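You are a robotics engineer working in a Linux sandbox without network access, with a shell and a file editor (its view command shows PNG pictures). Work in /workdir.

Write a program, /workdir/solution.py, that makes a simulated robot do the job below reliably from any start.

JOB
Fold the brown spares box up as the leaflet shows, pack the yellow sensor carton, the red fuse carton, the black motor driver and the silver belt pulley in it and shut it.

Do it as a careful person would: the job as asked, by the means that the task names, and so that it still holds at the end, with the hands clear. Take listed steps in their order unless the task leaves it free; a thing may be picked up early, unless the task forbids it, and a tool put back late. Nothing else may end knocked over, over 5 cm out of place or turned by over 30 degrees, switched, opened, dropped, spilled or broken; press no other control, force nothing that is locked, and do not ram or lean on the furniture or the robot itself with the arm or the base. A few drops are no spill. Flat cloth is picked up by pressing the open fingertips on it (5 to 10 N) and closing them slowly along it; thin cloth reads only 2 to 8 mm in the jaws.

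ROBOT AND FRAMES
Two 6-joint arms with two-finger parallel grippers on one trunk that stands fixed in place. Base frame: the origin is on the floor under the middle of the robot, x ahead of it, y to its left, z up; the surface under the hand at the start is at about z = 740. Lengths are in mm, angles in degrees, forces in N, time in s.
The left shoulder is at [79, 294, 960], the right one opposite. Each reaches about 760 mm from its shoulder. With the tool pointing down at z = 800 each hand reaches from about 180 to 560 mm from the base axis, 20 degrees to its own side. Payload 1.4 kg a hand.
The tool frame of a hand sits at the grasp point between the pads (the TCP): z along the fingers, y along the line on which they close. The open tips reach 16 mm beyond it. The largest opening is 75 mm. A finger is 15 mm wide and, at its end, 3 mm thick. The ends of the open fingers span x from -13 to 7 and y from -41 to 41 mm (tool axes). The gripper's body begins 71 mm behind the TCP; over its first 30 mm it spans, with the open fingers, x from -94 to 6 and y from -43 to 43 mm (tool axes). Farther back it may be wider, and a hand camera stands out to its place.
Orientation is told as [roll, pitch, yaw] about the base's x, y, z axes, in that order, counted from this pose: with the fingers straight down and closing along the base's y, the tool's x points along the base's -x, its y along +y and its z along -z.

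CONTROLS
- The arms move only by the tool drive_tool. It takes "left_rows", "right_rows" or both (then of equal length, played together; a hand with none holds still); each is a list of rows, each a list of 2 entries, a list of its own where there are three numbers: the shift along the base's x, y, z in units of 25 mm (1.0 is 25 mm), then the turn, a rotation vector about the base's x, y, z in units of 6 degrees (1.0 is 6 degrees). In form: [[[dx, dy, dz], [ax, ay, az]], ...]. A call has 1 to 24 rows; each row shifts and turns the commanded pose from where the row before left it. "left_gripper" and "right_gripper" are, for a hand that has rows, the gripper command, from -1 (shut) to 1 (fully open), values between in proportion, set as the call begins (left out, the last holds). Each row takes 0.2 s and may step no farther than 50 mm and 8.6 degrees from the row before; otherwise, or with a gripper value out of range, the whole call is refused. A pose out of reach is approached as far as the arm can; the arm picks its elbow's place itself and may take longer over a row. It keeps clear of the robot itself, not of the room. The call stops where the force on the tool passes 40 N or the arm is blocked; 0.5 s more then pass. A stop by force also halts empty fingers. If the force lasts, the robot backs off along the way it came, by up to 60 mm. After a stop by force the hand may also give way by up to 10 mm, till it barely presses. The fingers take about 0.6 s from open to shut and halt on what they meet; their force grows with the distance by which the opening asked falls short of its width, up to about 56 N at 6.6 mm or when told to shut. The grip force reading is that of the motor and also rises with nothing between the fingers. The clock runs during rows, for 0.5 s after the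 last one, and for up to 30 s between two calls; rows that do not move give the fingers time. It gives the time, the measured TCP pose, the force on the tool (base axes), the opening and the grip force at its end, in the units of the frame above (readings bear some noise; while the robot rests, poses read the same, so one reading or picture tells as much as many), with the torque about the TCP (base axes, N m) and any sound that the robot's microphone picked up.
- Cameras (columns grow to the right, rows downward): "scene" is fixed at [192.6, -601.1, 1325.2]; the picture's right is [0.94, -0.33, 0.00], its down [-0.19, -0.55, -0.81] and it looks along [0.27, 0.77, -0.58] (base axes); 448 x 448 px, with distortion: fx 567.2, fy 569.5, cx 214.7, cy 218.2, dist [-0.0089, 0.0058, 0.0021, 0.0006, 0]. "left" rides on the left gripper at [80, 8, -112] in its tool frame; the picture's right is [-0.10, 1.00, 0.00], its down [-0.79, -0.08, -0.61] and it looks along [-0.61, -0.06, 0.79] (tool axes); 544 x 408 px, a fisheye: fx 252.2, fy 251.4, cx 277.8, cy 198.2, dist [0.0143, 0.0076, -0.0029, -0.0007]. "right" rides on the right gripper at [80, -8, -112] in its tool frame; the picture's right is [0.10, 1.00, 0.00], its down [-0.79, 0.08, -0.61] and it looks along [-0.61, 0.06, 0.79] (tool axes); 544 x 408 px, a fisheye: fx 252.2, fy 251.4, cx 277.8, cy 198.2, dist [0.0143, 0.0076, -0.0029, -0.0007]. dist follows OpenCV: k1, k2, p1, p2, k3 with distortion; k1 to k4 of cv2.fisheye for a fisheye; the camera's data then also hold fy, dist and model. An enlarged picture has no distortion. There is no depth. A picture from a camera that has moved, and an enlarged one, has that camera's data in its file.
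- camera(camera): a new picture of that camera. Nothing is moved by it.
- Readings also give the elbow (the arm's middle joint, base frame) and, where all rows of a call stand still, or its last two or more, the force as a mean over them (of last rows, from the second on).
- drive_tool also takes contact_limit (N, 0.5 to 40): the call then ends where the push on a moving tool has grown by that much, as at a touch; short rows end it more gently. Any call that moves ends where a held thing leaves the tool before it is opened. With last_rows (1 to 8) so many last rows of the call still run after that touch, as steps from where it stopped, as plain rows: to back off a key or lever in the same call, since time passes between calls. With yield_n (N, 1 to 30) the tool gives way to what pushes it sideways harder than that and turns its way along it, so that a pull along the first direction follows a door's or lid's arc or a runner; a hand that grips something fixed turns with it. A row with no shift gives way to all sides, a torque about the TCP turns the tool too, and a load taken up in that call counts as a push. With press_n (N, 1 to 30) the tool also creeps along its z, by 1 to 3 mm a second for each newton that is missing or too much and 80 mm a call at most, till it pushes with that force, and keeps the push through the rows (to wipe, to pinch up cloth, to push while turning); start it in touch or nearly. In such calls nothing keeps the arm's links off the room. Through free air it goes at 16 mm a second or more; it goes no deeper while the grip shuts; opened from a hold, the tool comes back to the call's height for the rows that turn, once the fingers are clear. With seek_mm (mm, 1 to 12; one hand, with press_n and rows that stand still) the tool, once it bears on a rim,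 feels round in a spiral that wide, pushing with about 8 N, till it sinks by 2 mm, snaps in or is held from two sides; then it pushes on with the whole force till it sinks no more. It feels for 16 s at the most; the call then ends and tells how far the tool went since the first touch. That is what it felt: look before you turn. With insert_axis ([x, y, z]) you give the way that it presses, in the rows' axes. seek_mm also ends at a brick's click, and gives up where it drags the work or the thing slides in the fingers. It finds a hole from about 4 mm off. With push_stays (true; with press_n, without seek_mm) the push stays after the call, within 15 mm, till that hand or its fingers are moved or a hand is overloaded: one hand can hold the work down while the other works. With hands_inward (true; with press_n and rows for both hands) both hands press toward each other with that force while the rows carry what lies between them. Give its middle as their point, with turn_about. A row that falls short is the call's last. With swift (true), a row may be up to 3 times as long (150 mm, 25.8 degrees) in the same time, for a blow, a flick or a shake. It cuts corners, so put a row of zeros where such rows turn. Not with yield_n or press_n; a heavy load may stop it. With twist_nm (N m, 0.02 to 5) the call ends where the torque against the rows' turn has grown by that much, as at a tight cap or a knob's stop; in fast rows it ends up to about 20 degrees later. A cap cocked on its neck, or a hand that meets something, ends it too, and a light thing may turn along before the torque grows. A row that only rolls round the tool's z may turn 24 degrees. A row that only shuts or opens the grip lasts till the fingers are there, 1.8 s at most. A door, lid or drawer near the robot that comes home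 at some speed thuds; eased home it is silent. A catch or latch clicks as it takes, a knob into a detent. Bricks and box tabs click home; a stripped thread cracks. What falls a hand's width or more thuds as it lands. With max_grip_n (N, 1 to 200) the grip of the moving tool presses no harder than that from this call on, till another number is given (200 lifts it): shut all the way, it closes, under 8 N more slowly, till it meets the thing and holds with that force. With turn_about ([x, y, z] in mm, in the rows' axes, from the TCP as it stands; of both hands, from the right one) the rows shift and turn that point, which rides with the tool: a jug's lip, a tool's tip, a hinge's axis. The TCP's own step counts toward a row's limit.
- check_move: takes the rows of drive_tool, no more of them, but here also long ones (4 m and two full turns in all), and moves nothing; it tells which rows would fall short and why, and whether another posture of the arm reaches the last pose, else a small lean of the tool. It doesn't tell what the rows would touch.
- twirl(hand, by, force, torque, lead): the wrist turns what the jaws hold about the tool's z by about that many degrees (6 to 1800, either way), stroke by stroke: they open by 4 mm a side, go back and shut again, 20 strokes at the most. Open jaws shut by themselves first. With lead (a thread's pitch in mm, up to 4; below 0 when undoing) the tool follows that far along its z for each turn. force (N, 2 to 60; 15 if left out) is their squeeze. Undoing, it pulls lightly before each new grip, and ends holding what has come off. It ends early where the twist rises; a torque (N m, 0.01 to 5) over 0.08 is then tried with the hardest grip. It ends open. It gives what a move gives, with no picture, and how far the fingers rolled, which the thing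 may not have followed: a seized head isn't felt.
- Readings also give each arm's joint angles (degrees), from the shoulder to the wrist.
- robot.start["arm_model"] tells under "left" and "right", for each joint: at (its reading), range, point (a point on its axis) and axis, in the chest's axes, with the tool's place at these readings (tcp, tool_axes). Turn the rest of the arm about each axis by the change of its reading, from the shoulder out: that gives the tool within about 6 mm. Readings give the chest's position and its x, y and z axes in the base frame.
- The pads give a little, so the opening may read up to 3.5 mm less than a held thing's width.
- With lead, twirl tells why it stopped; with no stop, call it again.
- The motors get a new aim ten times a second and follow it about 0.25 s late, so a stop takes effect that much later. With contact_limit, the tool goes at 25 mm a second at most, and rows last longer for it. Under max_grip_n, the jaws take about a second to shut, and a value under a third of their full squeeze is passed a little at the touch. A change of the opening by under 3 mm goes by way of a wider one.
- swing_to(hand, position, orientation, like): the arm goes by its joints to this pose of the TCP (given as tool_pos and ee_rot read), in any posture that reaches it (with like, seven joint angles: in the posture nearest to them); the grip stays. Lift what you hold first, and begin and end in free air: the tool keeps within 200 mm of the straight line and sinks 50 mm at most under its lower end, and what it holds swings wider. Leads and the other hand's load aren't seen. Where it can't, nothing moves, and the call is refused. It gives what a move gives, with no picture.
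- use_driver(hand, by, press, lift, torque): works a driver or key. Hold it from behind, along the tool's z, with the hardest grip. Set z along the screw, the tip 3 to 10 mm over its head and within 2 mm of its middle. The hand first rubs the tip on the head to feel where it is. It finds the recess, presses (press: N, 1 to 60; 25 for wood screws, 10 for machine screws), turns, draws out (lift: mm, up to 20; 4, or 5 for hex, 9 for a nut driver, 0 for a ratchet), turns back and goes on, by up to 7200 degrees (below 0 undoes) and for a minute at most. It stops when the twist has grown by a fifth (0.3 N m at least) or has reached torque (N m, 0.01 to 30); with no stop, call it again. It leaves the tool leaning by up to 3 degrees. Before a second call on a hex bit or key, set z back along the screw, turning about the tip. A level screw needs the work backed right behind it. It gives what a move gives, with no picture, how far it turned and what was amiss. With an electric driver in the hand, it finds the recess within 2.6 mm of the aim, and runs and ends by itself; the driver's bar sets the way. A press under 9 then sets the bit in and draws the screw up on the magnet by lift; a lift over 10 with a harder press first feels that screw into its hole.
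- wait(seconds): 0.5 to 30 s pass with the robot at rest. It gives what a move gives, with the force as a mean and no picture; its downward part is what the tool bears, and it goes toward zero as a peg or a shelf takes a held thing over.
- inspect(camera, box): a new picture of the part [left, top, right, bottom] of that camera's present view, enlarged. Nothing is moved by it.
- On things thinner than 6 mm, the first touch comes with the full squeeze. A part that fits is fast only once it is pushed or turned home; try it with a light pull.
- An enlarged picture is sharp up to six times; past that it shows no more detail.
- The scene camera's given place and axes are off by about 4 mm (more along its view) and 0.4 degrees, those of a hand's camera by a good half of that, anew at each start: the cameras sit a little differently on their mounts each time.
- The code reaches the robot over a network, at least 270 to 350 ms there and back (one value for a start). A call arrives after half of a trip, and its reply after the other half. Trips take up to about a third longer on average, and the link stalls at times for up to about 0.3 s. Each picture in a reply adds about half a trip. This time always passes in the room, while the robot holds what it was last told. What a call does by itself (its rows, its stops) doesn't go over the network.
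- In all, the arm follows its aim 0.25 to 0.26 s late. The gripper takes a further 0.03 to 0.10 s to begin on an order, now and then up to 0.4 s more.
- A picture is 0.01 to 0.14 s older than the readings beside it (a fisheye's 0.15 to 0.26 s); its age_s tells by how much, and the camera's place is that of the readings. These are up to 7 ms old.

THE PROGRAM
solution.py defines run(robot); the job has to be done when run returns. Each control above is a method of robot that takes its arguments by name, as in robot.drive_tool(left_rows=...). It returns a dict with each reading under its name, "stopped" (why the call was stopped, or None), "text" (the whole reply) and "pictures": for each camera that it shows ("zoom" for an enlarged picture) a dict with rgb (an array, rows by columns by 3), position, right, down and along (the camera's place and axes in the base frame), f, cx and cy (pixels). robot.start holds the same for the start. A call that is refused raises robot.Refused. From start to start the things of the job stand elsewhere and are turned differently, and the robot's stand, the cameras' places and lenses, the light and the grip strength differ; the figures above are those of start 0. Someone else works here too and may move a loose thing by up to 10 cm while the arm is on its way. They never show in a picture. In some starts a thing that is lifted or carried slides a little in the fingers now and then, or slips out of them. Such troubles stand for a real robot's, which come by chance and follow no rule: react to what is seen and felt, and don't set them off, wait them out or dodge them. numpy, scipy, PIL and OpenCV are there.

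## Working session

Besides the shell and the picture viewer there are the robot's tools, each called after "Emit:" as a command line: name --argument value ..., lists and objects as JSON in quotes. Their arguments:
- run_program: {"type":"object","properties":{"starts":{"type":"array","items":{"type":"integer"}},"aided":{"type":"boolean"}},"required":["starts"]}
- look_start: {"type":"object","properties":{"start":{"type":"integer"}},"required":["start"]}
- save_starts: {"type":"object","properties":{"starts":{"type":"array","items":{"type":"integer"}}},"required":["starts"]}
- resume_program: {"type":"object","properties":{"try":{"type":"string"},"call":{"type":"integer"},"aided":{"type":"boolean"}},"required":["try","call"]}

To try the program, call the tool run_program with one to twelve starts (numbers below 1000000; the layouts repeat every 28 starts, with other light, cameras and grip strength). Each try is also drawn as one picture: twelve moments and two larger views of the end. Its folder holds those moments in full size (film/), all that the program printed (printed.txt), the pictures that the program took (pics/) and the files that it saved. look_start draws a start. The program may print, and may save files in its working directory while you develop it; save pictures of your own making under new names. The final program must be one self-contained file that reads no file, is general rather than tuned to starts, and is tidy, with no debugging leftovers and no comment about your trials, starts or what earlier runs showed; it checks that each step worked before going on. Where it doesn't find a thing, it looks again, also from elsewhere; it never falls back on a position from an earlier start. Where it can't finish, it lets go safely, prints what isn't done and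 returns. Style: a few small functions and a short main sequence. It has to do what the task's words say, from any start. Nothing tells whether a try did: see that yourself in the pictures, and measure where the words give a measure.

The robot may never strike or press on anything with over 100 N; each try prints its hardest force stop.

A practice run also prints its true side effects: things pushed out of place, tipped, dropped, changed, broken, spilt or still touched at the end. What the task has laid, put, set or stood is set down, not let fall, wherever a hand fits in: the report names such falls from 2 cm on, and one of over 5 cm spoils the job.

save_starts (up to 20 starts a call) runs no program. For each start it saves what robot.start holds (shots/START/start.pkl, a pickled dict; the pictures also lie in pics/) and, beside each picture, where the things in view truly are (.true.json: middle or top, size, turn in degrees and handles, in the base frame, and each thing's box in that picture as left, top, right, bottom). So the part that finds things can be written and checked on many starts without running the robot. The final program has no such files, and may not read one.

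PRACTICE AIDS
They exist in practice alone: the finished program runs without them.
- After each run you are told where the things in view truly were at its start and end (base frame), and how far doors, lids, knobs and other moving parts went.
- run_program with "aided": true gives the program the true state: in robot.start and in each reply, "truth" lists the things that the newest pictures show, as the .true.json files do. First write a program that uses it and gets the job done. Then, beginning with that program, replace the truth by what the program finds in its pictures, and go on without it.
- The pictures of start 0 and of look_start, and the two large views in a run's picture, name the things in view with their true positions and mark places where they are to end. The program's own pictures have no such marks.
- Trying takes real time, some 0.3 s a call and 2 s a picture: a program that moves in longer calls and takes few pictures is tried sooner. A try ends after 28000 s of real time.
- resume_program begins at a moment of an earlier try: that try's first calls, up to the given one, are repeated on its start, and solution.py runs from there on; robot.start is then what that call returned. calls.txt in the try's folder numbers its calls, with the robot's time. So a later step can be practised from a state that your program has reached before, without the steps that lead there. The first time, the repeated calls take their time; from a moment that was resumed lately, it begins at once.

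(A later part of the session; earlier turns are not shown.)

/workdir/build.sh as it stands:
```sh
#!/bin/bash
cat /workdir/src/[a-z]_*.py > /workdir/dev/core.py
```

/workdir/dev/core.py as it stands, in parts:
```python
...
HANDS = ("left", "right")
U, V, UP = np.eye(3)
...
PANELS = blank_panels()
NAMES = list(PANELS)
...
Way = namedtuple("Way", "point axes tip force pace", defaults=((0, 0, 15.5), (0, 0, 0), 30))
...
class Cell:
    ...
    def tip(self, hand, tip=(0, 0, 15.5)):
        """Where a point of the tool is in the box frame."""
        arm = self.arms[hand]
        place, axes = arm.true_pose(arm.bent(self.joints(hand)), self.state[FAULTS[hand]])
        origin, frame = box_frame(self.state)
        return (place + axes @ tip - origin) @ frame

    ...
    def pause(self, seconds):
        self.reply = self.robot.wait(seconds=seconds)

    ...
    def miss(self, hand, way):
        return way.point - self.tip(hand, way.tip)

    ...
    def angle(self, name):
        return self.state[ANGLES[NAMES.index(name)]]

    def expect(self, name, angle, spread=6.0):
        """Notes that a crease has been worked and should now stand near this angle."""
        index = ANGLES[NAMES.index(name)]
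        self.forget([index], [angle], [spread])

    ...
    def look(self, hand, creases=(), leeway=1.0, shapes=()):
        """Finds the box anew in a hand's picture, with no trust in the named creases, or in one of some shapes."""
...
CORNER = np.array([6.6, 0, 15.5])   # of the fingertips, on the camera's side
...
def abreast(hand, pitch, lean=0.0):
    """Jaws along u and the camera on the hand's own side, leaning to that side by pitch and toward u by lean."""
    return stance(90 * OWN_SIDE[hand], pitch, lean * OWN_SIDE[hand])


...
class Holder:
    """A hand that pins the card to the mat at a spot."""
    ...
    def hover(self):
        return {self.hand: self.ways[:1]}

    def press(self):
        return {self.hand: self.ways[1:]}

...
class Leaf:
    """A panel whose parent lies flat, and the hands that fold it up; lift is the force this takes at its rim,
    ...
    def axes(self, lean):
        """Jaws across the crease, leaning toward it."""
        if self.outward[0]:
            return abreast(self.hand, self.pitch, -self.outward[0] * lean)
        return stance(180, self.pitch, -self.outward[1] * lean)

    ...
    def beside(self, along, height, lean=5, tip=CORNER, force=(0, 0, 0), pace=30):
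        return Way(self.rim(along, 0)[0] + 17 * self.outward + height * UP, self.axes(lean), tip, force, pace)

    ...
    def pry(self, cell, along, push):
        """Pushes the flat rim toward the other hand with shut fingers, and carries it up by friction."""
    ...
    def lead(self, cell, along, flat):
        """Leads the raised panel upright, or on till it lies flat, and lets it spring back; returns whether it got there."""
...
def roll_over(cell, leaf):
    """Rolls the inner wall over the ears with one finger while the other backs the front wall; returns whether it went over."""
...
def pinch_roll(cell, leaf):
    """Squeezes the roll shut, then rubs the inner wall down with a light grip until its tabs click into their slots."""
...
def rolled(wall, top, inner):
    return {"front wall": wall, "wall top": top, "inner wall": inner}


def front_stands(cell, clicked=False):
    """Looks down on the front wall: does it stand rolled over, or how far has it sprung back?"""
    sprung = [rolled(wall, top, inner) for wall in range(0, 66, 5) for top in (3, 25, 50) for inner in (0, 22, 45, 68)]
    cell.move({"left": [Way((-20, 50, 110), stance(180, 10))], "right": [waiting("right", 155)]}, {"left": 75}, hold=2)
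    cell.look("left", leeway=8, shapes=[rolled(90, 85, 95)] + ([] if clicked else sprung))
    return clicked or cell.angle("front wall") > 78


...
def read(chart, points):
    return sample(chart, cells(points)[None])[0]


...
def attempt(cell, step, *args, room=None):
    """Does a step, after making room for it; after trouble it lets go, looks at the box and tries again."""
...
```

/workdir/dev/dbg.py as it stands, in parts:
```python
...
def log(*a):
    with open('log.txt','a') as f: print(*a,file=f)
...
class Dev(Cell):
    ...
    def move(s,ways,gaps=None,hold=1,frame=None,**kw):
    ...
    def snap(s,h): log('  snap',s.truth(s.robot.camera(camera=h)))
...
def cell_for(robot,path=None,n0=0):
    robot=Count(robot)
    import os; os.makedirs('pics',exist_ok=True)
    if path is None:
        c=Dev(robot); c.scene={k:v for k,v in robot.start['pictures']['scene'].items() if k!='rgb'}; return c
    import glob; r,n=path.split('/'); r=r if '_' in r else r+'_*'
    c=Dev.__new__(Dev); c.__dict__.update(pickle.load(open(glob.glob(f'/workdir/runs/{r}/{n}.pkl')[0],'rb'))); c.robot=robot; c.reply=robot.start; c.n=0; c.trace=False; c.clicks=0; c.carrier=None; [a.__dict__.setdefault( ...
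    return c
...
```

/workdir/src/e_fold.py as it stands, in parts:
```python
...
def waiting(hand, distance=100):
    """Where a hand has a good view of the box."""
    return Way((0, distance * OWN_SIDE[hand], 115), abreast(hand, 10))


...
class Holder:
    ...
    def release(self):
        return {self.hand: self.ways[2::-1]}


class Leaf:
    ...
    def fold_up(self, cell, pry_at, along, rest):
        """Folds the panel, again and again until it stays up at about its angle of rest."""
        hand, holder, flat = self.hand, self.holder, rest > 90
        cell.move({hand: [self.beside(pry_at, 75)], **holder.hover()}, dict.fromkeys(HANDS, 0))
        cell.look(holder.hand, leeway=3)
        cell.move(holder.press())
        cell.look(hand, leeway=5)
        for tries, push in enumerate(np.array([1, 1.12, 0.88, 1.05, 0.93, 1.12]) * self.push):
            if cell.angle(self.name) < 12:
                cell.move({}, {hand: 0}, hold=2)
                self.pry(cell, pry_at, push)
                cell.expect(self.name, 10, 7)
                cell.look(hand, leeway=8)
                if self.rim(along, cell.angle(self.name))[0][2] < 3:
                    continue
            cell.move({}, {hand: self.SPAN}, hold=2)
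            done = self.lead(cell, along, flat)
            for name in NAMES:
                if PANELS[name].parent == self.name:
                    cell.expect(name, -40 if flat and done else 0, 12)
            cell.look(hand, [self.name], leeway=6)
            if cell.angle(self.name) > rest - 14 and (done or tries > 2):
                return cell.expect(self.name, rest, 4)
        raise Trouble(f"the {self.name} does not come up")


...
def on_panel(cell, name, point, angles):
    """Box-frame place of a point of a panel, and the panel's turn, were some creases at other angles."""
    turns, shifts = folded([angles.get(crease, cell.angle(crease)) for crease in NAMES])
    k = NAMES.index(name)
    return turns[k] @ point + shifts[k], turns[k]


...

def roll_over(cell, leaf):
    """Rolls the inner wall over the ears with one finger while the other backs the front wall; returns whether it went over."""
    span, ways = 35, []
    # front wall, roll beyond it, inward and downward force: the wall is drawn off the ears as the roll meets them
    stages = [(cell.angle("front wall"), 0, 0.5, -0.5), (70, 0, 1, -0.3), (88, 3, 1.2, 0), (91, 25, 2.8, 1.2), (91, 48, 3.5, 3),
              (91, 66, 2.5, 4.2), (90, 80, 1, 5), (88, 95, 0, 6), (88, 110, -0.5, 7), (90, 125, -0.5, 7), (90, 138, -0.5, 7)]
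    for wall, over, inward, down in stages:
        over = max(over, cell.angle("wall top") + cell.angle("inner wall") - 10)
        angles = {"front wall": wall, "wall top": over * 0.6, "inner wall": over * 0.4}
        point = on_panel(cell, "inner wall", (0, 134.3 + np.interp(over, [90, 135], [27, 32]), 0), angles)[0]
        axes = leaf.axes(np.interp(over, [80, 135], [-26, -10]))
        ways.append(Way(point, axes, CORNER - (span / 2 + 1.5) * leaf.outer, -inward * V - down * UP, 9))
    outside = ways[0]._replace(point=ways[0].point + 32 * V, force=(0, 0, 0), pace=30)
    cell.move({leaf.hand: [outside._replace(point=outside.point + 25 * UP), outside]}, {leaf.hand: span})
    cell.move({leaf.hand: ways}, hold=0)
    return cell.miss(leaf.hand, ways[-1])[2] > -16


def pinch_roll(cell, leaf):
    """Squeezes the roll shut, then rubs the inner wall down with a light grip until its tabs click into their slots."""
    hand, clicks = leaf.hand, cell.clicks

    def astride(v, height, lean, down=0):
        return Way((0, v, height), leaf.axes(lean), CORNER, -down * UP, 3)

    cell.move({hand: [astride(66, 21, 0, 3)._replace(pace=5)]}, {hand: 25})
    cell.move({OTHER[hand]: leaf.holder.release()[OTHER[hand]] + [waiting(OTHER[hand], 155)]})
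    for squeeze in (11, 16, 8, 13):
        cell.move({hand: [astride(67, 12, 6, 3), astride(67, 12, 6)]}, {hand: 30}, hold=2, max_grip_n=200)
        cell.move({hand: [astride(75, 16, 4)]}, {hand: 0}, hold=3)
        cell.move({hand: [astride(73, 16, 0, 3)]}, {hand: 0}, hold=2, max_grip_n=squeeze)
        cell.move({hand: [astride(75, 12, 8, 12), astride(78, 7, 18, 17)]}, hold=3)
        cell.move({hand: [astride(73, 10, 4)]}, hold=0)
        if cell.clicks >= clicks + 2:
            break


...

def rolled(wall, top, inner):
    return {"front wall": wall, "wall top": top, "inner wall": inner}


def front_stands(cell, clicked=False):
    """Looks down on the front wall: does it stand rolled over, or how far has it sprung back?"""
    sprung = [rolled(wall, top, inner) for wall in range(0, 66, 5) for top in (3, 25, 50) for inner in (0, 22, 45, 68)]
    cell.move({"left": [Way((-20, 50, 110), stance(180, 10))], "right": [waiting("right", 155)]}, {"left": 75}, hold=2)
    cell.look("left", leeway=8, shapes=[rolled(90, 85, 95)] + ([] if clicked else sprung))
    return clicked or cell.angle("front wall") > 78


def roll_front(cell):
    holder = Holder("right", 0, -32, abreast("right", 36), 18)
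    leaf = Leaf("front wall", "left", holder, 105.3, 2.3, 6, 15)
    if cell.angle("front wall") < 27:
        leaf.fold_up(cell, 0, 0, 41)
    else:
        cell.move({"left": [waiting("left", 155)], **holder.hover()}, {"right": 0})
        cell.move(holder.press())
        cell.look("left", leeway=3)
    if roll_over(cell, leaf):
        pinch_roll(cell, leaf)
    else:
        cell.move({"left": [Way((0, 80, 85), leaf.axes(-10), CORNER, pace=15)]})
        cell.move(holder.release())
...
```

```bash
cd /workdir; cat $(ls -d runs/* | tail -1)/log.txt | cut -c1-150; cat $(ls -d runs/* | tail -1)/stretch.txt | head -30
```

```text
t313 l(0,199,75)e(1,0,1) r(0,-32,75)e(2,-1,0) FFE=83 yel(582,172,750,14,0) red(617,71,750,158,0) bla(631,-19,749,-92,0) sil(624,-140,750,-59,0)
 L1 r 154 (412,60,0) FFE=83 NFE=83
t317 r(0,-32,3)e(-5,0,-2) b0.9 
 L2 l 168 (411,63,1)
PUSH 4.7
t319 l(0,199,32)e(-5,2,1) 
t320 l(0,199,32)e(0,0,1) 
t321 l(0,199,14)e(-3,1,2) 
t323 l(0,199,0)e(0,0,1) 
t324 l(0,199,0)e(-2,1,-3) b0.6 
t325 l(0,199,0)e(-2,0,-3) b0.6 
t327 l(0,182,-3)e(-3,1,0) b0.9 r(0,-32,3)e(-6,-1,-2) b0.9 
t329 l(0,182,-3)e(-3,0,0) b0.9 
t330 l(0,182,4)e(-3,0,-5) b0.9 
t331 l(0,181,12)e(-3,0,-3) b0.9 IW=2 WT=3 FW=4
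t332 l(0,180,19)e(-3,-1,-1) b0.9 WT=5 FW=6
t333 l(0,178,26)e(-3,-1,-2) b0.9 IW=5 FW=9
t334 l(0,176,33)e(-3,-2,-1) b0.8 IW=7 WT=8 FW=11
t335 l(0,174,40)e(6,-30,2) b0.1 IW=-0 WT=-0 FW=0
t336 l(0,170,47)e(8,-36,1) b-0.1 
t337 l(0,167,53)e(8,-36,-1) b-0.1 
t338 l(0,163,59)e(7,-33,-3) b0.0 
t339 l(0,158,65)e(7,-34,-4) b-0.0 
t341 l(0,199,75)e(2,2,-1) r(0,-32,3)e(-7,0,-1) b0.9 
  snap 
PUSH 4.7
t345 l(0,199,0)e(-3,0,-3) b0.5 
t347 l(0,182,-3)e(-4,0,0) b0.9 r(0,-32,3)e(-6,-1,-2) b0.9 
t351 l(0,158,65)e(3,-32,-6) b0.0 
t353 l(0,199,75)e(3,2,0) r(0,-32,3)e(-7,0,-1) b0.9 
  snap 
PUSH 6
t356 l(0,199,0)e(-6,1,-3) b0.5 
t359 l(0,182,-3)e(-5,1,0) b0.9 r(0,-32,3)e(-6,-1,-2) b0.9 
t362 l(0,158,65)e(5,-40,-5) b-0.0 
t364 l(0,199,75)e(2,2,0) r(0,-32,3)e(-6,0,-1) b0.9 
  snap 
PUSH 7
t368 l(0,199,0)e(-6,1,-4) b0.5 
t370 l(0,182,-4)e(-5,1,0) b0.9 r(0,-32,3)e(-7,-1,-2) b0.9 
t374 l(0,158,65)e(2,-19,-3) b0.5 IW=15 WT=50 FW=11
t376 l(0,199,75)e(2,0,0) r(0,-32,3)e(-7,-1,-1) b0.9 IW=-0 WT=22 FW=-0
  snap 
t317 r 108 17.6 (0,7,4,6,5,0) (36,46,96,16,61,-44) (-2,0,20) 9 
t324 l 17 2.7 (0,2,1,0,-1,0) (8,31,119,13,97,8) (1,-1,6) 1 
t325 l 17 2.7 (0,2,1,0,-1,0) (8,31,119,13,97,8) (1,-1,6) 1 
t327 l 38 7.7 (2,1,-1,-2,-7,3) (11,32,118,13,97,10) (-3,8,4) 7 
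t327 r 83 12.0 (1,6,3,3,2,-1) (37,47,94,17,61,-44) (-2,-5,19) 2 
t329 l 28 5.1 (1,1,-1,-2,-4,2) (11,32,118,13,97,10) (-4,7,3) 2 
t330 l 35 6.0 (2,-2,-2,0,-4,2) (11,31,118,14,97,10) (0,5,-3) 1 
t331 l 35 6.3 (2,-2,-1,-1,-4,2) (11,30,118,16,97,10) (-1,5,-3) 1 
t332 l 36 6.7 (1,-2,-1,-1,-4,2) (12,29,117,18,97,11) (0,4,-2) 1 
t333 l 36 6.6 (2,-2,-2,-1,-4,2) (12,28,117,19,97,11) (0,5,-4) 1 
t334 l 35 6.2 (2,-1,-2,-1,-4,2) (13,27,116,21,98,12) (-1,5,-2) 1 
t335 l 7 1.3 (0,0,-1,0,0,1) (17,27,113,22,99,14) (-2,0,-1) 1 
t336 l 4 1.8 (0,1,-1,1,1,1) (19,27,111,24,102,16) (-4,2,1) 1 
t337 l 5 1.8 (0,1,-1,1,1,1) (21,28,109,27,104,17) (-3,2,2) 1 
t338 l 11 1.1 (0,-1,-1,1,1,1) (21,28,108,29,105,18) (0,1,-2) 1 
t339 l 11 1.4 (0,-1,-1,1,1,1) (22,28,107,30,105,19) (1,1,-2) 1 
t341 r 102 16.5 (0,6,4,6,5,-1) (37,47,94,18,61,-45) (-1,0,20) 2 
t345 l 17 2.3 (0,1,1,0,-1,0) (8,32,119,13,97,8) (-1,0,7) 11 
t347 l 38 7.8 (2,1,-1,-3,-7,3) (11,32,118,14,97,10) (-3,9,5) 7 
t347 r 83 12.0 (1,6,3,3,2,-1) (37,47,94,17,61,-45) (0,-4,19) 2 
t351 l 15 1.9 (0,-1,-1,1,1,1) (22,28,107,30,105,19) (0,-1,-2) 12 
t353 r 101 16.6 (0,6,4,6,5,-1) (37,47,94,18,61,-45) (-2,-2,19) 2 
t356 l 15 2.2 (0,2,1,0,-1,0) (8,31,120,13,97,8) (-2,0,7) 11 
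t359 l 39 7.8 (2,1,-1,-3,-6,3) (11,32,118,14,96,10) (-3,9,4) 7 
t359 r 78 10.8 (1,6,3,2,2,-1) (37,47,94,17,60,-45) (-1,-5,19) 3 
t362 l 11 1.5 (0,-1,-1,1,1,1) (22,28,107,30,104,19) (0,1,-2) 11 
t364 r 102 16.7 (0,6,4,6,6,-1) (37,47,94,18,61,-45) (0,0,20) 3 
t368 l 15 2.2 (0,2,1,0,-1,0) (8,31,119,13,97,8) (0,-1,6) 11 
t370 l 39 8.0 (2,1,-1,-3,-7,3) (11,32,118,14,96,10) (-6,8,5) 7 
t370 r 75 9.9 (1,6,3,1,1,-1) (37,47,94,17,60,-45) (-1,-5,18) 3 
```

```bash
cd /workdir; cat > solution.py <<'E'
import sys; sys.path.insert(0,'/workdir/dev')
from dbg import *
def run(robot):
    c=cell_for(robot,'068/ears')
    holder = Holder("right", 0, -32, abreast("right", 36), 18)
    leaf = Leaf("front wall", "left", holder, 105.3, 2.3, 6, 15)
    c.move({'left': [leaf.beside(0, 75)], **holder.hover()}, dict.fromkeys(HANDS, 0))
    c.look('right', leeway=3); c.move(holder.press()); c.look('left',leeway=5)
    leaf.pry(c,0,8); c.expect('front wall',10,7); c.look('left',leeway=8)
    c.move({}, {'left': 40}, hold=2)
    mv=c.move
    def traced(ways,*a,**k):
        if len(ways.get('left',[]))>10:
            w=ways['left']
            for i in range(0,len(w),2): mv({**ways,'left':w[i:i+2]},hold=0)
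        else: mv(ways,*a,**k)
    c.move=traced; leaf.lead(c,0,False); del c.move
    c.look('left',shapes=[rolled(f,w,0) for f in range(0,60,5) for w in (0,15,30,45)],leeway=6)
    c.trace=2; log(roll_over(c,leaf)); c.trace=0; pinch_roll(c,leaf)
    free = Way((0, 75, c.tip("left", CORNER)[2]), leaf.axes(2), CORNER)
    c.move({"left": [free] * 3 + [free._replace(point=(0, 75, 90))]}, {"left": 75}, hold=0, max_grip_n=200)
    log(front_stands(c))
E
```

```text
(no output)
```

Emit:
resume_program --try "068_start10" --call 117 --aided true

```text
start 10: the program crashed; ended at 382 s after 39 calls; force stops 1, the hardest at 40 N; side effects: spares box is still touched; picture: runs/085_start10/film.png
truly, at the start (base frame, mm): brown spares box middle [367.0, 24.0, 741.0], turned 157.0 degrees; yellow sensor carton middle [565.0, 170.0, 750.0], turned 21.0 degrees; brown spares box inside top [367.0, 22.0, 743.0], turned 157.0 degrees; red fuse carton middle [617.0, 71.0, 750.0], turned 158.0 degrees; black motor driver middle [631.0, -19.0, 749.0], turned -92.0 degrees; silver belt pulley middle [624.0, -140.0, 750.0], turned -59.0 degrees; yellow plug middle [303.0, -431.0, 746.0], turned -90.0 degrees; yellow plug middle [303.0, -471.0, 746.0], turned -90.0 degrees; yellow plug middle [303.0, -391.0, 746.0], turned -90.0 degrees; yellow plug middle [303.0, -511.0, 746.0], turned -90.0 degrees; brown spares box right front ear middle [307.0, 161.0, 741.0], turned to -0.0 degrees (shut 90.0, open 0.0); brown spares box right side middle [267.0, 67.0, 741.0], turned to -0.0 degrees (shut 90.0, open 0.0); yellow lead middle [460.0, -432.0, 743.0]; yellow lead middle [460.0, -472.0, 743.0]; brown spares box front wall middle [408.0, 118.0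, 741.0], turned to -0.0 degrees (shut 90.0, open 0.0); brown spares box wall top middle [419.0, 144.0, 741.0], turned to -0.0 degrees (shut 90.0, open 0.0)
truly, at the end (base frame, mm): brown spares box middle [425.0, 96.0, 741.0], turned 180.0 degrees; yellow sensor carton middle [582.0, 172.0, 750.0], turned 14.0 degrees; brown spares box inside top [425.0, 94.0, 743.0], turned 180.0 degrees; red fuse carton middle [617.0, 71.0, 750.0], turned 158.0 degrees; black motor driver middle [631.0, -19.0, 749.0], turned -92.0 degrees; silver belt pulley middle [624.0, -140.0, 750.0], turned -59.0 degrees; brown spares box front wall middle [425.0, 188.0, 762.0], turned to 51.7 degrees (shut 90.0, open 0.0); brown spares box right front ear middle [371.0, 170.0, 767.0], turned to 87.9 degrees (shut 90.0, open 0.0); brown spares box left front ear middle [480.0, 170.0, 767.0], turned to 87.9 degrees (shut 90.0, open 0.0); brown spares box inner wall middle [425.0, 183.0, 805.0], turned to 28.6 degrees (shut 90.0, open 0.0); brown spares box right side middle [342.0, 96.0, 767.0], turned to 90.7 degrees (shut 90.0, open 0.0); brown spares box left side middle [509.0, 96.0, 767.0], turned to 90.7 degrees (shut 90.0, open 0.0); brown spares box right back ear middle [370.0, 20.0, 767.0], turned to 84.0 degrees (shut 90.0, open 0.0); brown spares box left back ear middle [480.0, 20.0, 767.0], turned to 84.4 degrees (shut 90.0, open 0.0); brown spares box back wall middle [425.0, -7.0, 742.0], turned to 0.4 degrees (shut 90.0, open 0.0); brown spares box lid middle [425.0, -104.0, 742.0], turned to -0.5 degrees (shut 90.0, open 0.0)
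truly, parts that move: brown spares box right front ear turns from 90 (shut) to 0 (open) degrees: -0 at the start, -0 to 93.8 on the way, 87.9 at the end; brown spares box right side turns from 90 (shut) to 0 (open) degrees: -0 at the start, -0 to 90.7 on the way, 90.7 at the end; brown spares box front wall turns from 90 (shut) to 0 (open) degrees: -0 at the start, -0.7 to 90.6 on the way, 51.7 at the end; brown spares box wall top turns from 90 (shut) to 0 (open) degrees: -0 at the start, -0 to 98.1 on the way, 57.5 at the end; brown spares box inner wall turns from 90 (shut) to 0 (open) degrees: 0.3 at the start, -1 to 28.6 on the way, 28.6 at the end; brown spares box right back ear turns from 90 (shut) to 0 (open) degrees: 85 at the start, 84 to 85 on the way, 84 at the end; brown spares box left front ear turns from 90 (shut) to 0 (open) degrees: 83 at the start, 83 to 91.9 on the way, 87.9 at the end; brown spares box left back ear turns from 90 (shut) to 0 (open) degrees: 85.4 at the start, 84.4 to 85.4 on the way, 84.4 at the end
Traceback (most recent call last):
  File "solution.py", line 19, in run
    c.trace=2; log(roll_over(c,leaf)); c.trace=0; pinch_roll(c,leaf)
                                                  ~~~~~~~~~~^^^^^^^^
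  File "/workdir/dev/core.py", line 973, in pinch_roll
    cell.move({hand: [astride(75, 12, 8, 12), astride(78, 7, 18, 17)]}, hold=3)
    ~~~~~~~~~^^^^^^^^^^^^^^^^^^^^^^^^^^^^^^^^^^^^^^^^^^^^^^^^^^^^^^^^^^^^^^^^^^
  File "/workdir/dev/dbg.py", line 32, in move
    try: Cell.move(s,ways,gaps,hold,frame,**kw)
         ~~~~~~~~~^^^^^^^^^^^^^^^^^^^^^^^^^^^^^
  File "/workdir/dev/core.py", line 502, in move
    paths, hold = self.drive(paths, gaps, hold, options), 0
                  ~~~~~~~~~~^^^^^^^^^^^^^^^^^^^^^^^^^^^^
  File "/workdir/dev/dbg.py", line 40, in drive
    try: r=Cell.drive(s,paths,*a)
           ~~~~~~~~~~^^^^^^^^^^^^
  File "/workdir/dev/core.py", line 531, in drive
    raise Trouble(stopped)
core.Trouble: stopped in row 6 (left hand): the force on the tool passed its limit at 40 N (the readings are from after the stop); the commanded pose is now the measured one
```

```bash
cd /workdir; cat $(ls -d runs/* | tail -1)/log.txt | sed -E 's/ r\(0,-32,3\)e\([-0-9,]*\)( b0.[89])?//' | cut -c1-130
```

```text
t313 l(0,199,75)e(1,0,1) r(0,-32,75)e(1,-1,-1) FFE=83 yel(582,172,750,14,0) red(617,71,750,158,0) bla(631,-19,749,-92,0) sil(624,-
 L1 r 154 (411,60,0) FFE=83 NFE=83
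t317 
 L2 l 155 (411,63,1)
t320 l(0,199,0)e(-5,1,-4) b0.5 
t323 l(0,182,-4)e(-5,1,0) b0.9 
t326 l(0,158,64)e(-6,-26,-6) b0.4 IW=15 WT=62 FW=7
t329 l(0,199,75)e(1,1,-2) IW=2 WT=29 FW=-0
 L3 l 143 (412,60,2) FW=16
t331 
t334 l(0,199,0)e(0,0,-2) g40 b0.7 IW=-1 WT=15
t335 l(0,199,2)e(-1,1,-3) g40 
t338 l(0,173,2)e(-1,2,-1) g40 b1.0 WT=25
t339 l(0,169,10)e(0,-3,-1) g40 b0.7 IW=4 WT=36
t340 l(0,155,36)e(0,-8,-3) g40 b0.5 IW=6 WT=45 FW=12
t342 l(0,135,56)e(0,-5,-5) g40 b0.7 WT=48 FW=26
t343 l(0,110,70)e(-2,-2,-3) g40 b0.9 FW=47 FFE=85
t344 l(0,86,75)e(-1,-4,0) g40 b0.7 FW=66 FFE=87 FS=87
t345 l(0,76,75)e(-1,-4,1) g40 b0.6 FW=73 NFE=88
t347 l(0,199,75)e(-1,-3,0) g40 IW=2 WT=29 FW=34 NFE=83
 L4 l 229 (410,62,1) FW=30 WT=41
t350 l(0,171,55)e(-3,1,-1) g35 
t353 l(0,90,83)e(-1,2,-2) g35 b1.2 WT=36 FW=65 NFE=86
t355 l(0,60,82)e(-2,-1,0) g35 b0.8 WT=39 FW=84 FFE=89 NFE=89
t356 l(0,47,69)e(-2,-5,1) g35 b0.8 IW=8 WT=54 FW=89 NFE=91
t358 l(0,45,56)e(-3,-8,11) g35 b1.3 WT=58 FFE=91 NFE=93
t359 l(0,44,38)e(-3,-10,24) g35 b1.7 WT=67
t360 l(0,47,30)e(-3,-13,29) g35 b1.9 WT=70
False
t362 l(0,66,21)e(-3,-7,28) g25 b4.1 WT=82 NS=88
t365 r(0,-155,115)e(0,0,-2) 
t367 l(0,67,12)e(-2,-6,33) g30 WT=95 FW=86 FFE=89 NFE=89 FS=90
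t369 l(0,75,16)e(4,-8,31) (421,62,741,0,0) WT=97 IW=4
t371 l(0,73,16)e(4,-7,33) b4.8 
t373 l(0,78,7)e(1,-10,35) b1.6 IW=9 NS=90
t375 l(0,73,10)e(5,-6,36) IW=6
t377 l(0,67,12)e(12,-7,33) g30 (428,68,741,-1,0) IW=10 WT=94 FW=83
t379 l(0,75,16)e(16,-12,30) (431,68,741,-1,0) IW=13 WT=93
t380 l(0,73,16)e(18,-11,33) b4.7 
TROUBLE stopped in row 6 (left hand): the force on the tool passed its limit at 40 N (the readings are from after the stop); the c
```

```bash
cd /workdir; python3 - <<'E'
p='src/e_fold.py'; s=open(p).read()
old=s[s.index("def roll_over(cell, leaf):"):s.index("def pinch_roll(cell, leaf):")]
new='''def rolled(wall, top, inner):
    return {"front wall": wall, "wall top": top, "inner wall": inner}


def roll_over(cell, leaf):
    """Rolls the inner wall over the ears with one finger while the other backs the front wall; returns whether it went over."""
    def way(span, wall, over, inward, down):
        over = max(over, cell.angle("wall top") + cell.angle("inner wall") - 10)
        spot = 0, 134.3 + np.interp(over, [90, 135], [27, 32]), 0
        point = on_panel(cell, "inner wall", spot, rolled(wall, over * 0.6, over * 0.4))[0]
        axes = leaf.axes(np.interp(over, [80, 135], [-26, -10]))
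        return Way(point, axes, CORNER - (span / 2 + 1.5) * leaf.outer, -inward * V - down * UP, 9)

    # front wall, roll beyond it, inward and downward force: the wall is drawn off the ears as the roll meets them
    ways = [way(50, *stage) for stage in [(cell.angle("front wall"), 0, 0.5, -0.5), (70, 0, 1, -0.3), (88, 3, 1.2, 0), (91, 25, 2.4, 1.1),
                                          (91, 48, 3.1, 2.8), (91, 66, 2.5, 4.2), (90, 80, 1, 5), (88, 95, 0.5, 6)]]
    outside = ways[0]._replace(point=ways[0].point + 32 * V, force=(0, 0, 0), pace=30)
    cell.move({leaf.hand: [outside._replace(point=outside.point + 25 * UP), outside]}, {leaf.hand: 50})
    cell.move({leaf.hand: ways}, hold=0)
    ways = [way(35, *stage) for stage in [(88, 95, 0, 6), (88, 110, -0.5, 7), (90, 125, -0.5, 7), (90, 138, -0.5, 7)]]
    cell.move({leaf.hand: ways}, {leaf.hand: 35}, hold=0)
    return cell.miss(leaf.hand, ways[-1])[2] > -16


'''
s=s.replace(old,new)
s=s.replace('''def rolled(wall, top, inner):
    return {"front wall": wall, "wall top": top, "inner wall": inner}


def front_stands''','def front_stands')
s=s.replace('''            for name in NAMES:
                if PANELS[name].parent == self.name:
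                    cell.expect(name, -40 if flat and done else 0, 12)
''','''            for name in NAMES:
                if PANELS[name].parent == self.name:
                    cell.expect(name, -40 * done if flat else 22, 12)
''')
s=s.replace('''                return cell.expect(self.name, rest, 4)
''','''                return cell.expect(self.name, rest if flat else cell.angle(self.name), 4)
''')
s=s.replace('''105.3, 2.3, 6, 15)
    if cell.angle("front wall") < 27:
        leaf.fold_up(cell, 0, 0, 41)''','''105.3, 2.3, 7.3, 15)
    if cell.angle("front wall") < 22:
        cell.expect("front wall", cell.angle("front wall") + cell.angle("wall top") / 2)
        cell.expect("wall top", 0, 3)
        leaf.fold_up(cell, 0, 0, 36)''')
open(p,'w').write(s)
E
./build.sh
cat > solution.py <<'E'
import sys; sys.path.insert(0,'/workdir/dev')
from dbg import *
def run(robot):
    c=cell_for(robot,'068/ears')
    real=core.pinch_roll
    def spoil(cell,leaf):
        core.pinch_roll=real; hand='left'
        def astride(v, height, lean, down=0):
            return Way((0, v, height), leaf.axes(lean), CORNER, -down * UP, 3)
        cell.move({hand: [astride(66, 21, 0, 3)._replace(pace=5)]}, {hand: 25})
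        cell.move({'right': leaf.holder.release()['right'] + [waiting('right', 155)]})
        cell.move({hand: [astride(67, 12, 6, 3), astride(67, 12, 6)]}, {hand: 30}, hold=2, max_grip_n=200)
        cell.move({hand: [astride(75, 16, 4)]}, {hand: 0}, hold=3); cell.pause(8)
    core.pinch_roll=spoil
    attempt(c,raise_front); c.snap('left')
E
```

```text
(no output)
```

Emit:
resume_program --try "068_start10" --call 117 --aided true

```text
start 10: the program crashed; ended at 639 s after 156 calls; force stops 0; side effects: none; picture: runs/086_start10/film.png
truly, at the start (base frame, mm): brown spares box middle [367.0, 24.0, 741.0], turned 157.0 degrees; yellow sensor carton middle [565.0, 170.0, 750.0], turned 21.0 degrees; brown spares box inside top [367.0, 22.0, 743.0], turned 157.0 degrees; red fuse carton middle [617.0, 71.0, 750.0], turned 158.0 degrees; black motor driver middle [631.0, -19.0, 749.0], turned -92.0 degrees; silver belt pulley middle [624.0, -140.0, 750.0], turned -59.0 degrees; yellow plug middle [303.0, -431.0, 746.0], turned -90.0 degrees; yellow plug middle [303.0, -471.0, 746.0], turned -90.0 degrees; yellow plug middle [303.0, -391.0, 746.0], turned -90.0 degrees; yellow plug middle [303.0, -511.0, 746.0], turned -90.0 degrees; brown spares box right front ear middle [307.0, 161.0, 741.0], turned to -0.0 degrees (shut 90.0, open 0.0); brown spares box right side middle [267.0, 67.0, 741.0], turned to -0.0 degrees (shut 90.0, open 0.0); yellow lead middle [460.0, -432.0, 743.0]; yellow lead middle [460.0, -472.0, 743.0]; brown spares box front wall middle [408.0, 118.0, 741.0], turned to -0.0 degrees (shut 90.0, open 0.0); brown spares box wall top middle [419.0, 144.0, 741.0], turned to -0.0 degrees (shut 90.0, open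 0.0)
truly, at the end (base frame, mm): brown spares box middle [430.0, 114.0, 742.0], turned -180.0 degrees; yellow sensor carton middle [582.0, 172.0, 750.0], turned 14.0 degrees; brown spares box inside top [430.0, 113.0, 743.0], turned -180.0 degrees; red fuse carton middle [617.0, 71.0, 750.0], turned 158.0 degrees; black motor driver middle [631.0, -19.0, 749.0], turned -92.0 degrees; silver belt pulley middle [624.0, -140.0, 750.0], turned -59.0 degrees; brown spares box right front ear middle [375.0, 191.0, 767.0], turned to 83.3 degrees (shut 90.0, open 0.0); brown spares box right side middle [346.0, 114.0, 767.0], turned to 89.8 degrees (shut 90.0, open 0.0); brown spares box right lid wing middle [333.0, -89.0, 742.0], turned to 0.2 degrees (shut 90.0, open 0.0); brown spares box inner wall middle [429.0, 237.0, 781.0], turned to 68.8 degrees (shut 90.0, open 0.0); brown spares box wall top middle [429.0, 244.0, 755.0], turned to 28.7 degrees (shut 90.0, open 0.0); brown spares box front wall middle [430.0, 216.0, 747.0], turned to 12.4 degrees (shut 90.0, open 0.0); brown spares box lid flap middle [433.0, -177.0, 742.0], turned to 0.7 degrees (shut 90.0, open 0.0); brown spares box lid middle [432.0, -85.0, 742.0], turned to -0.0 degrees (shut 90.0, open 0.0); brown spares box left front ear middle [484.0, 190.0, 766.0], turned to 85.8 degrees (shut 90.0, open 0.0); brown spares box right back ear middle [375.0, 38.0, 767.0], turned to 83.7 degrees (shut 90.0, open 0.0)
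truly, parts that move: brown spares box right front ear turns from 90 (shut) to 0 (open) degrees: -0 at the start, -0 to 97.5 on the way, 83.3 at the end; brown spares box right side turns from 90 (shut) to 0 (open) degrees: -0 at the start, -0 to 90.6 on the way, 89.8 at the end; brown spares box front wall turns from 90 (shut) to 0 (open) degrees: -0 at the start, -0.7 to 90.4 on the way, 12.4 at the end; brown spares box wall top turns from 90 (shut) to 0 (open) degrees: -0 at the start, -0 to 93.4 on the way, 28.7 at the end; brown spares box inner wall turns from 90 (shut) to 0 (open) degrees: 0.3 at the start, -1.5 to 142.2 on the way, 68.8 at the end; brown spares box right back ear turns from 90 (shut) to 0 (open) degrees: 85 at the start, 83.7 to 85 on the way, 83.7 at the end; brown spares box left front ear turns from 90 (shut) to 0 (open) degrees: 83 at the start, 83 to 97.8 on the way, 85.8 at the end; brown spares box left back ear turns from 90 (shut) to 0 (open) degrees: 85.4 at the start, 84.1 to 85.4 on the way, 84.1 at the end
Traceback (most recent call last):
  File "solution.py", line 15, in run
    attempt(c,raise_front); c.snap('left')
    ~~~~~~~^^^^^^^^^^^^^^^
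  File "/workdir/dev/core.py", line 1587, in attempt
    return step(cell, *args)
  File "/workdir/dev/core.py", line 1026, in raise_front
    raise Trouble("the front wall's tabs do not hold")
core.Trouble: the front wall's tabs do not hold
```

```bash
cd /workdir; cat $(ls -d runs/* | tail -1)/log.txt | sed -E 's/ r\(0,-32,3\)e\([-0-9,]*\)( b0.[89])?//; s/^t[0-9]+ //' | cut -c1-130 | tr '\n' '|'
```

```text
l(0,199,75)e(1,0,1) r(0,-32,75)e(1,-1,-1) FFE=83 yel(582,172,750,14,0) red(617,71,750,158,0) bla(631,-19,749,-92,0) sil(624,-140,7| L1 r 154 (411,60,0) FFE=83 NFE=83|| L2 l 165 (411,63,1)||l(0,199,0)e(-4,-1,-4) b0.5 |l(0,182,-4)e(-3,0,0) b0.9 |l(0,158,64)e(2,-19,-4) b0.5 IW=15 WT=49 FW=11|l(0,199,75)e(1,2,-3) IW=-0 WT=21 FW=-0| L3 l 162 (412,61,2) FW=8||l(0,199,0)e(-2,1,-2) g40 b0.7 WT=15|l(0,76,76)e(-6,-6,4) g40 b0.5 IW=10 WT=47 FW=70 FS=87 FFE=88 NFE=87|l(0,199,75)e(-1,-1,1) g40 IW=1 WT=23 FW=32 NFE=83| L4 l 168 (410,62,1) FW=31 WT=25|l(0,177,51)e(-3,2,0) g50 |l(0,45,56)e(-5,-7,-1) g50 b0.9 WT=76 IW=11 FW=89 FFE=90 NFE=92|l(0,47,30)e(-5,-1,12) g35 b1.3 WT=74 IW=46 FW=80 NFE=90 NS=90 FS=90|[left tool]|l(0,66,21)e(-5,-4,-1) g25 b0.8 IW=63 WT=89 FW=88|r(0,-155,115)e(-3,-4,-6) |l(0,67,12)e(-4,-3,3) g30 (417,66,741,0,0) IW=58 FW=90 WT=93|l(0,75,16)e(0,-7,2) g8.5 (417,59,742,-1,1) IW=110 WT=70|l(0,75,90)e(3,-2,-2) (417,66,741,-1,0) IW=65 WT=52 FW=52 FFE=87 NFE=87|l(-20,50,110)e(-6,3,-1) r(0,-155,115)e(-2,-1,0) | L5 l 381 (408,62,0) FW=52 WT=52 IW=65 FBE=87|PRINT Trouble: the front wall's tabs do not hold|l(381,115,125)e(-2,2,0) r(412,-96,130)e(0,0,-1) ||l(381,115,155)e(-4,3,1) |r(412,-96,160)e(1,0,-1) g14 |l(300,280,130)e(-3,3,4) |r(300,-280,130)e(2,0,2) g14 || L6 l 317 (409,65,0)| L7 r 327 (411,64,-1)|l(-20,50,110)e(0,-1,3) r(0,-155,115)e(0,1,1) | L8 l 360 (408,62,0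)|l(0,155,115)e(0,0,-2) r(0,-32,75)e(2,0,2) || L9 l 144 (411,69,0)|l(0,110,59)e(1,0,3) g50 |l(0,44,49)e(4,7,4) g50 b1.1 WT=55|l(0,47,30)e(4,12,19) g36 b1.5 IW=80 WT=41 FW=59 FFE=98 NFE=98|l(0,80,85)e(5,-2,2) g35 IW=65 WT=46 FW=52 FFE=88 NFE=88|r(0,-32,75)e(4,1,2) |l(0,75,90)e(4,-3,5) |l(-20,50,110)e(2,-1,1) r(0,-155,115)e(1,1,-5) | L10 l 361 (407,64,-1) IW=64|PRINT Trouble: the front wall's tabs do not hold|l(391,119,126)e(0,0,-1) r(410,-88,126)e(-1,1,-1) ||l(391,119,156)e(0,1,-2) |r(410,-88,156)e(-1,0,-5) g14 |l(300,280,130)e(3,2,1) |r(300,-280,130)e(3,1,0) g14 || L11 l 310 (409,67,0) IW=62| L12 r 323 (411,66,-1)|l(-20,50,110)e(0,-1,2) r(0,-155,115)e(2,2,2) | L13 l 334 (408,64,-1) IW=65|l(0,155,115)e(1,1,-2) r(0,-32,75)e(1,1,2) || L14 l 140 (411,69,0)|l(0,111,60)e(1,1,3) g50 |l(0,44,51)e(4,20,-6) g50 b0.7 IW=58 WT=62 FW=32|l(0,47,30)e(4,28,-12) g35 b0.4 IW=76 FW=6 WT=71 FFE=86 NFE=84|l(0,66,21)e(1,19,-2) g26 b0.6 IW=83 FW=10 WT=75 FFE=88 NFE=88|r(0,-155,115)e(2,2,-2) (415,60,742,-1,0) IW=85|l(0,67,12)e(0,5,1) g30 (416,52,742,-2,0) IW=88 FW=2 WT=72 FFE=86 NFE=85|l(0,75,16)e(6,12,21) g3.8 (426,47,742,1,0) IW=80 FW=-0 WT=39|l(0,73,16)e(8,-3,12) g6.8 b2.3 IW=91 WT=57|[left tool]|l(0,78,7)e(-3,-15,-5) b0.8 (425,56,741,1,0) IW=105 FW=3 NFE=88 WT=79 FFE=90 FS=92|l(0,73,10)e(-3,1,-2) (425,64,742,1,0) IW=101 FW=11|l(0,67,12)e(-3,1,-2) g30 (426,77,742,1,0) IW=96 NFE=91|l(0,75,16)e(-1,-1,-3) FW=14 IW=65 NFE=84 FFE=87 WT=52|l(0,73,16)e(-9,2,-10) b-0.3 |l(0,78,7)e(-14,-3,-9) b0.7 |l(0,73,10)e(-4,2,-4) |l(0,67,12)e(-3,-1,-5) g30 |l(0,75,16)e(-3,-1,-5) |l(0,73,16)e(-11,2,-12) b-0.5 |l(0,78,7)e(-15,-2,-8) b0.7 |l(0,73,10)e(-4,2,-3) |l(0,67,12)e(-4,-2,-4) g30 |l(0,75,16)e(-1,-2,-3) |l(0,73,16)e(-11,2,-12) b-0.5 |l(0,78,7)e(-14,-4,-8) b0.7 |l(0,73,10)e(-4,1,-3) |l(0,75,90)e(6,-6,-2) (425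,88,742,0,0) IW=60 WT=46|l(-20,50,110)e(-10,4,0) r(0,-155,115)e(4,1,4) | L15 l 248 (415,85,1) FW=21 WT=3 IW=68|PRINT Trouble: the front wall's tabs do not hold|l(380,124,126)e(-2,1,0) r(413,-88,134)e(-1,1,0) ||l(380,124,156)e(-6,5,-2) |r(413,-88,164)e(-3,-1,-6) g14 |l(300,280,130)e(-2,5,1) |r(300,-280,130)e(0,0,-1) g14 || L16 l 310 (416,88,1)| L17 r 255 (419,86,0)|l(-20,50,110)e(5,-2,2) r(0,-155,115)e(1,2,2) | L18 l 334 (415,85,1) FW=12 WT=52|l(0,199,75)e(1,1,-3) r(0,-32,75)e(2,1,5) | L19 r 98 (416,89,0) FW=39 WT=0|| L20 l 137 (416,103,1) WT=3||l(0,76,75)e(5,-15,5) g40 b-0.1 b1.0 FW=18|l(0,199,75)e(3,-2,1) g40 | L21 l 166 (415,100,1) FW=33 WT=27|l(0,140,60)e(1,2,0) g50 |l(0,45,56)e(-3,9,-12) g50 b0.4 IW=70 FW=10 WT=57|l(0,47,30)e(-5,19,-13) g35 b0.3 IW=82 FW=-0 WT=70|l(0,66,21)e(-5,13,-3) g25 b0.5 IW=85 FW=6 WT=76 NFE=87|r(0,-155,115)e(2,3,-4) |l(0,67,12)e(1,2,4) g30 (427,76,742,-2,0) FW=1 WT=68 NFE=83|l(0,75,16)e(10,12,21) g1.8 (439,61,742,0,0) IW=74 WT=24|l(0,73,16)e(11,16,23) g2.8 b3.6 WT=22|l(0,78,7)e(12,-22,4) g14 b1.0 IW=142 WT=17|[left tool]|l(0,73,10)e(-1,1,0) (429,92,742,2,0) IW=123 FW=7 WT=53 NFE=86|l(0,67,12)e(0,3,-2) g30 (430,103,742,1,0) IW=118 FW=9 WT=57|l(0,75,16)e(3,0,-2) (431,96,742,1,0) FW=12|l(0,73,16)e(0,7,-6) b0.2 (428,99,742,1,0) IW=120|l(0,78,7)e(-4,1,-5) b0.8 FW=2 IW=122 WT=61 FFE=92|l(0,73,10)e(-1,6,-3) FW=10 FFE=87|l(0,67,12)e(1,2,-1) g30 (430,112,742,1,0) FW=13 NFE=84 IW=75 WT=35|l(0,75,16)e(2,3,-4) |l(0,73,16)e(-7,9,-11) b-0.6 |l(0,78,7)e(-10,0,-7) b0.8 |l(0,73,10)e(1,6,-3) |l(0,67,12)e(1,3,-3) g30 |l(0,75,16)e(0,3,-4) |l(0,73,16)e(-7,8,-11) b-0.5 |l(0,78,7)e(-11,3,-7) b0.8 |l(0,73,10)e(1,6,-3) |l(0,75,90)e(7,1,-3) (430,114,742,0,0) IW=69 WT=29|l(-20,50,110)e(-5,4,0) r(0,-155,115)e(4,0,1) | L22 l 264 (420,112,1) FW=27 WT=9 IW=74|PRINT Trouble: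 the front wall's tabs do not hold|l(387,153,125)e(-3,3,0) r(423,-58,132)e(0,1,0) ||l(387,153,155)e(-3,2,0) |r(423,-58,162)e(-3,0,-6) g14 |l(300,280,130)e(-2,3,2) |r(300,-280,130)e(1,0,-2) g14 ||
```

```bash
cd /workdir; ls; wc -l src/*.py dev/*.py; cat build.sh; cat solution.py
```

```text
bak
build.sh
dev
lg
mont.py
pics
runs
shots
sm
solution.py
src
start0
tmp
   127 src/a_geometry.py
   113 src/b_camera.py
   141 src/c_arm.py
   279 src/d_cell.py
   382 src/e_fold.py
   304 src/f_parts.py
   115 src/g_lid.py
   162 src/h_main.py
    50 dev/base.py
    61 dev/coll.py
  1623 dev/core.py
   138 dev/dbg.py
    26 dev/kin.py
    19 dev/off.py
   126 dev/rig.py
    90 dev/vis.py
  3756 total
#!/bin/bash
cat /workdir/src/[a-z]_*.py > /workdir/dev/core.py
import sys; sys.path.insert(0,'/workdir/dev')
from dbg import *
def run(robot):
    c=cell_for(robot,'068/ears')
    real=core.pinch_roll
    def spoil(cell,leaf):
        core.pinch_roll=real; hand='left'
        def astride(v, height, lean, down=0):
            return Way((0, v, height), leaf.axes(lean), CORNER, -down * UP, 3)
        cell.move({hand: [astride(66, 21, 0, 3)._replace(pace=5)]}, {hand: 25})
        cell.move({'right': leaf.holder.release()['right'] + [waiting('right', 155)]})
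        cell.move({hand: [astride(67, 12, 6, 3), astride(67, 12, 6)]}, {hand: 30}, hold=2, max_grip_n=200)
        cell.move({hand: [astride(75, 16, 4)]}, {hand: 0}, hold=3); cell.pause(8)
    core.pinch_roll=spoil
    attempt(c,raise_front); c.snap('left')
```

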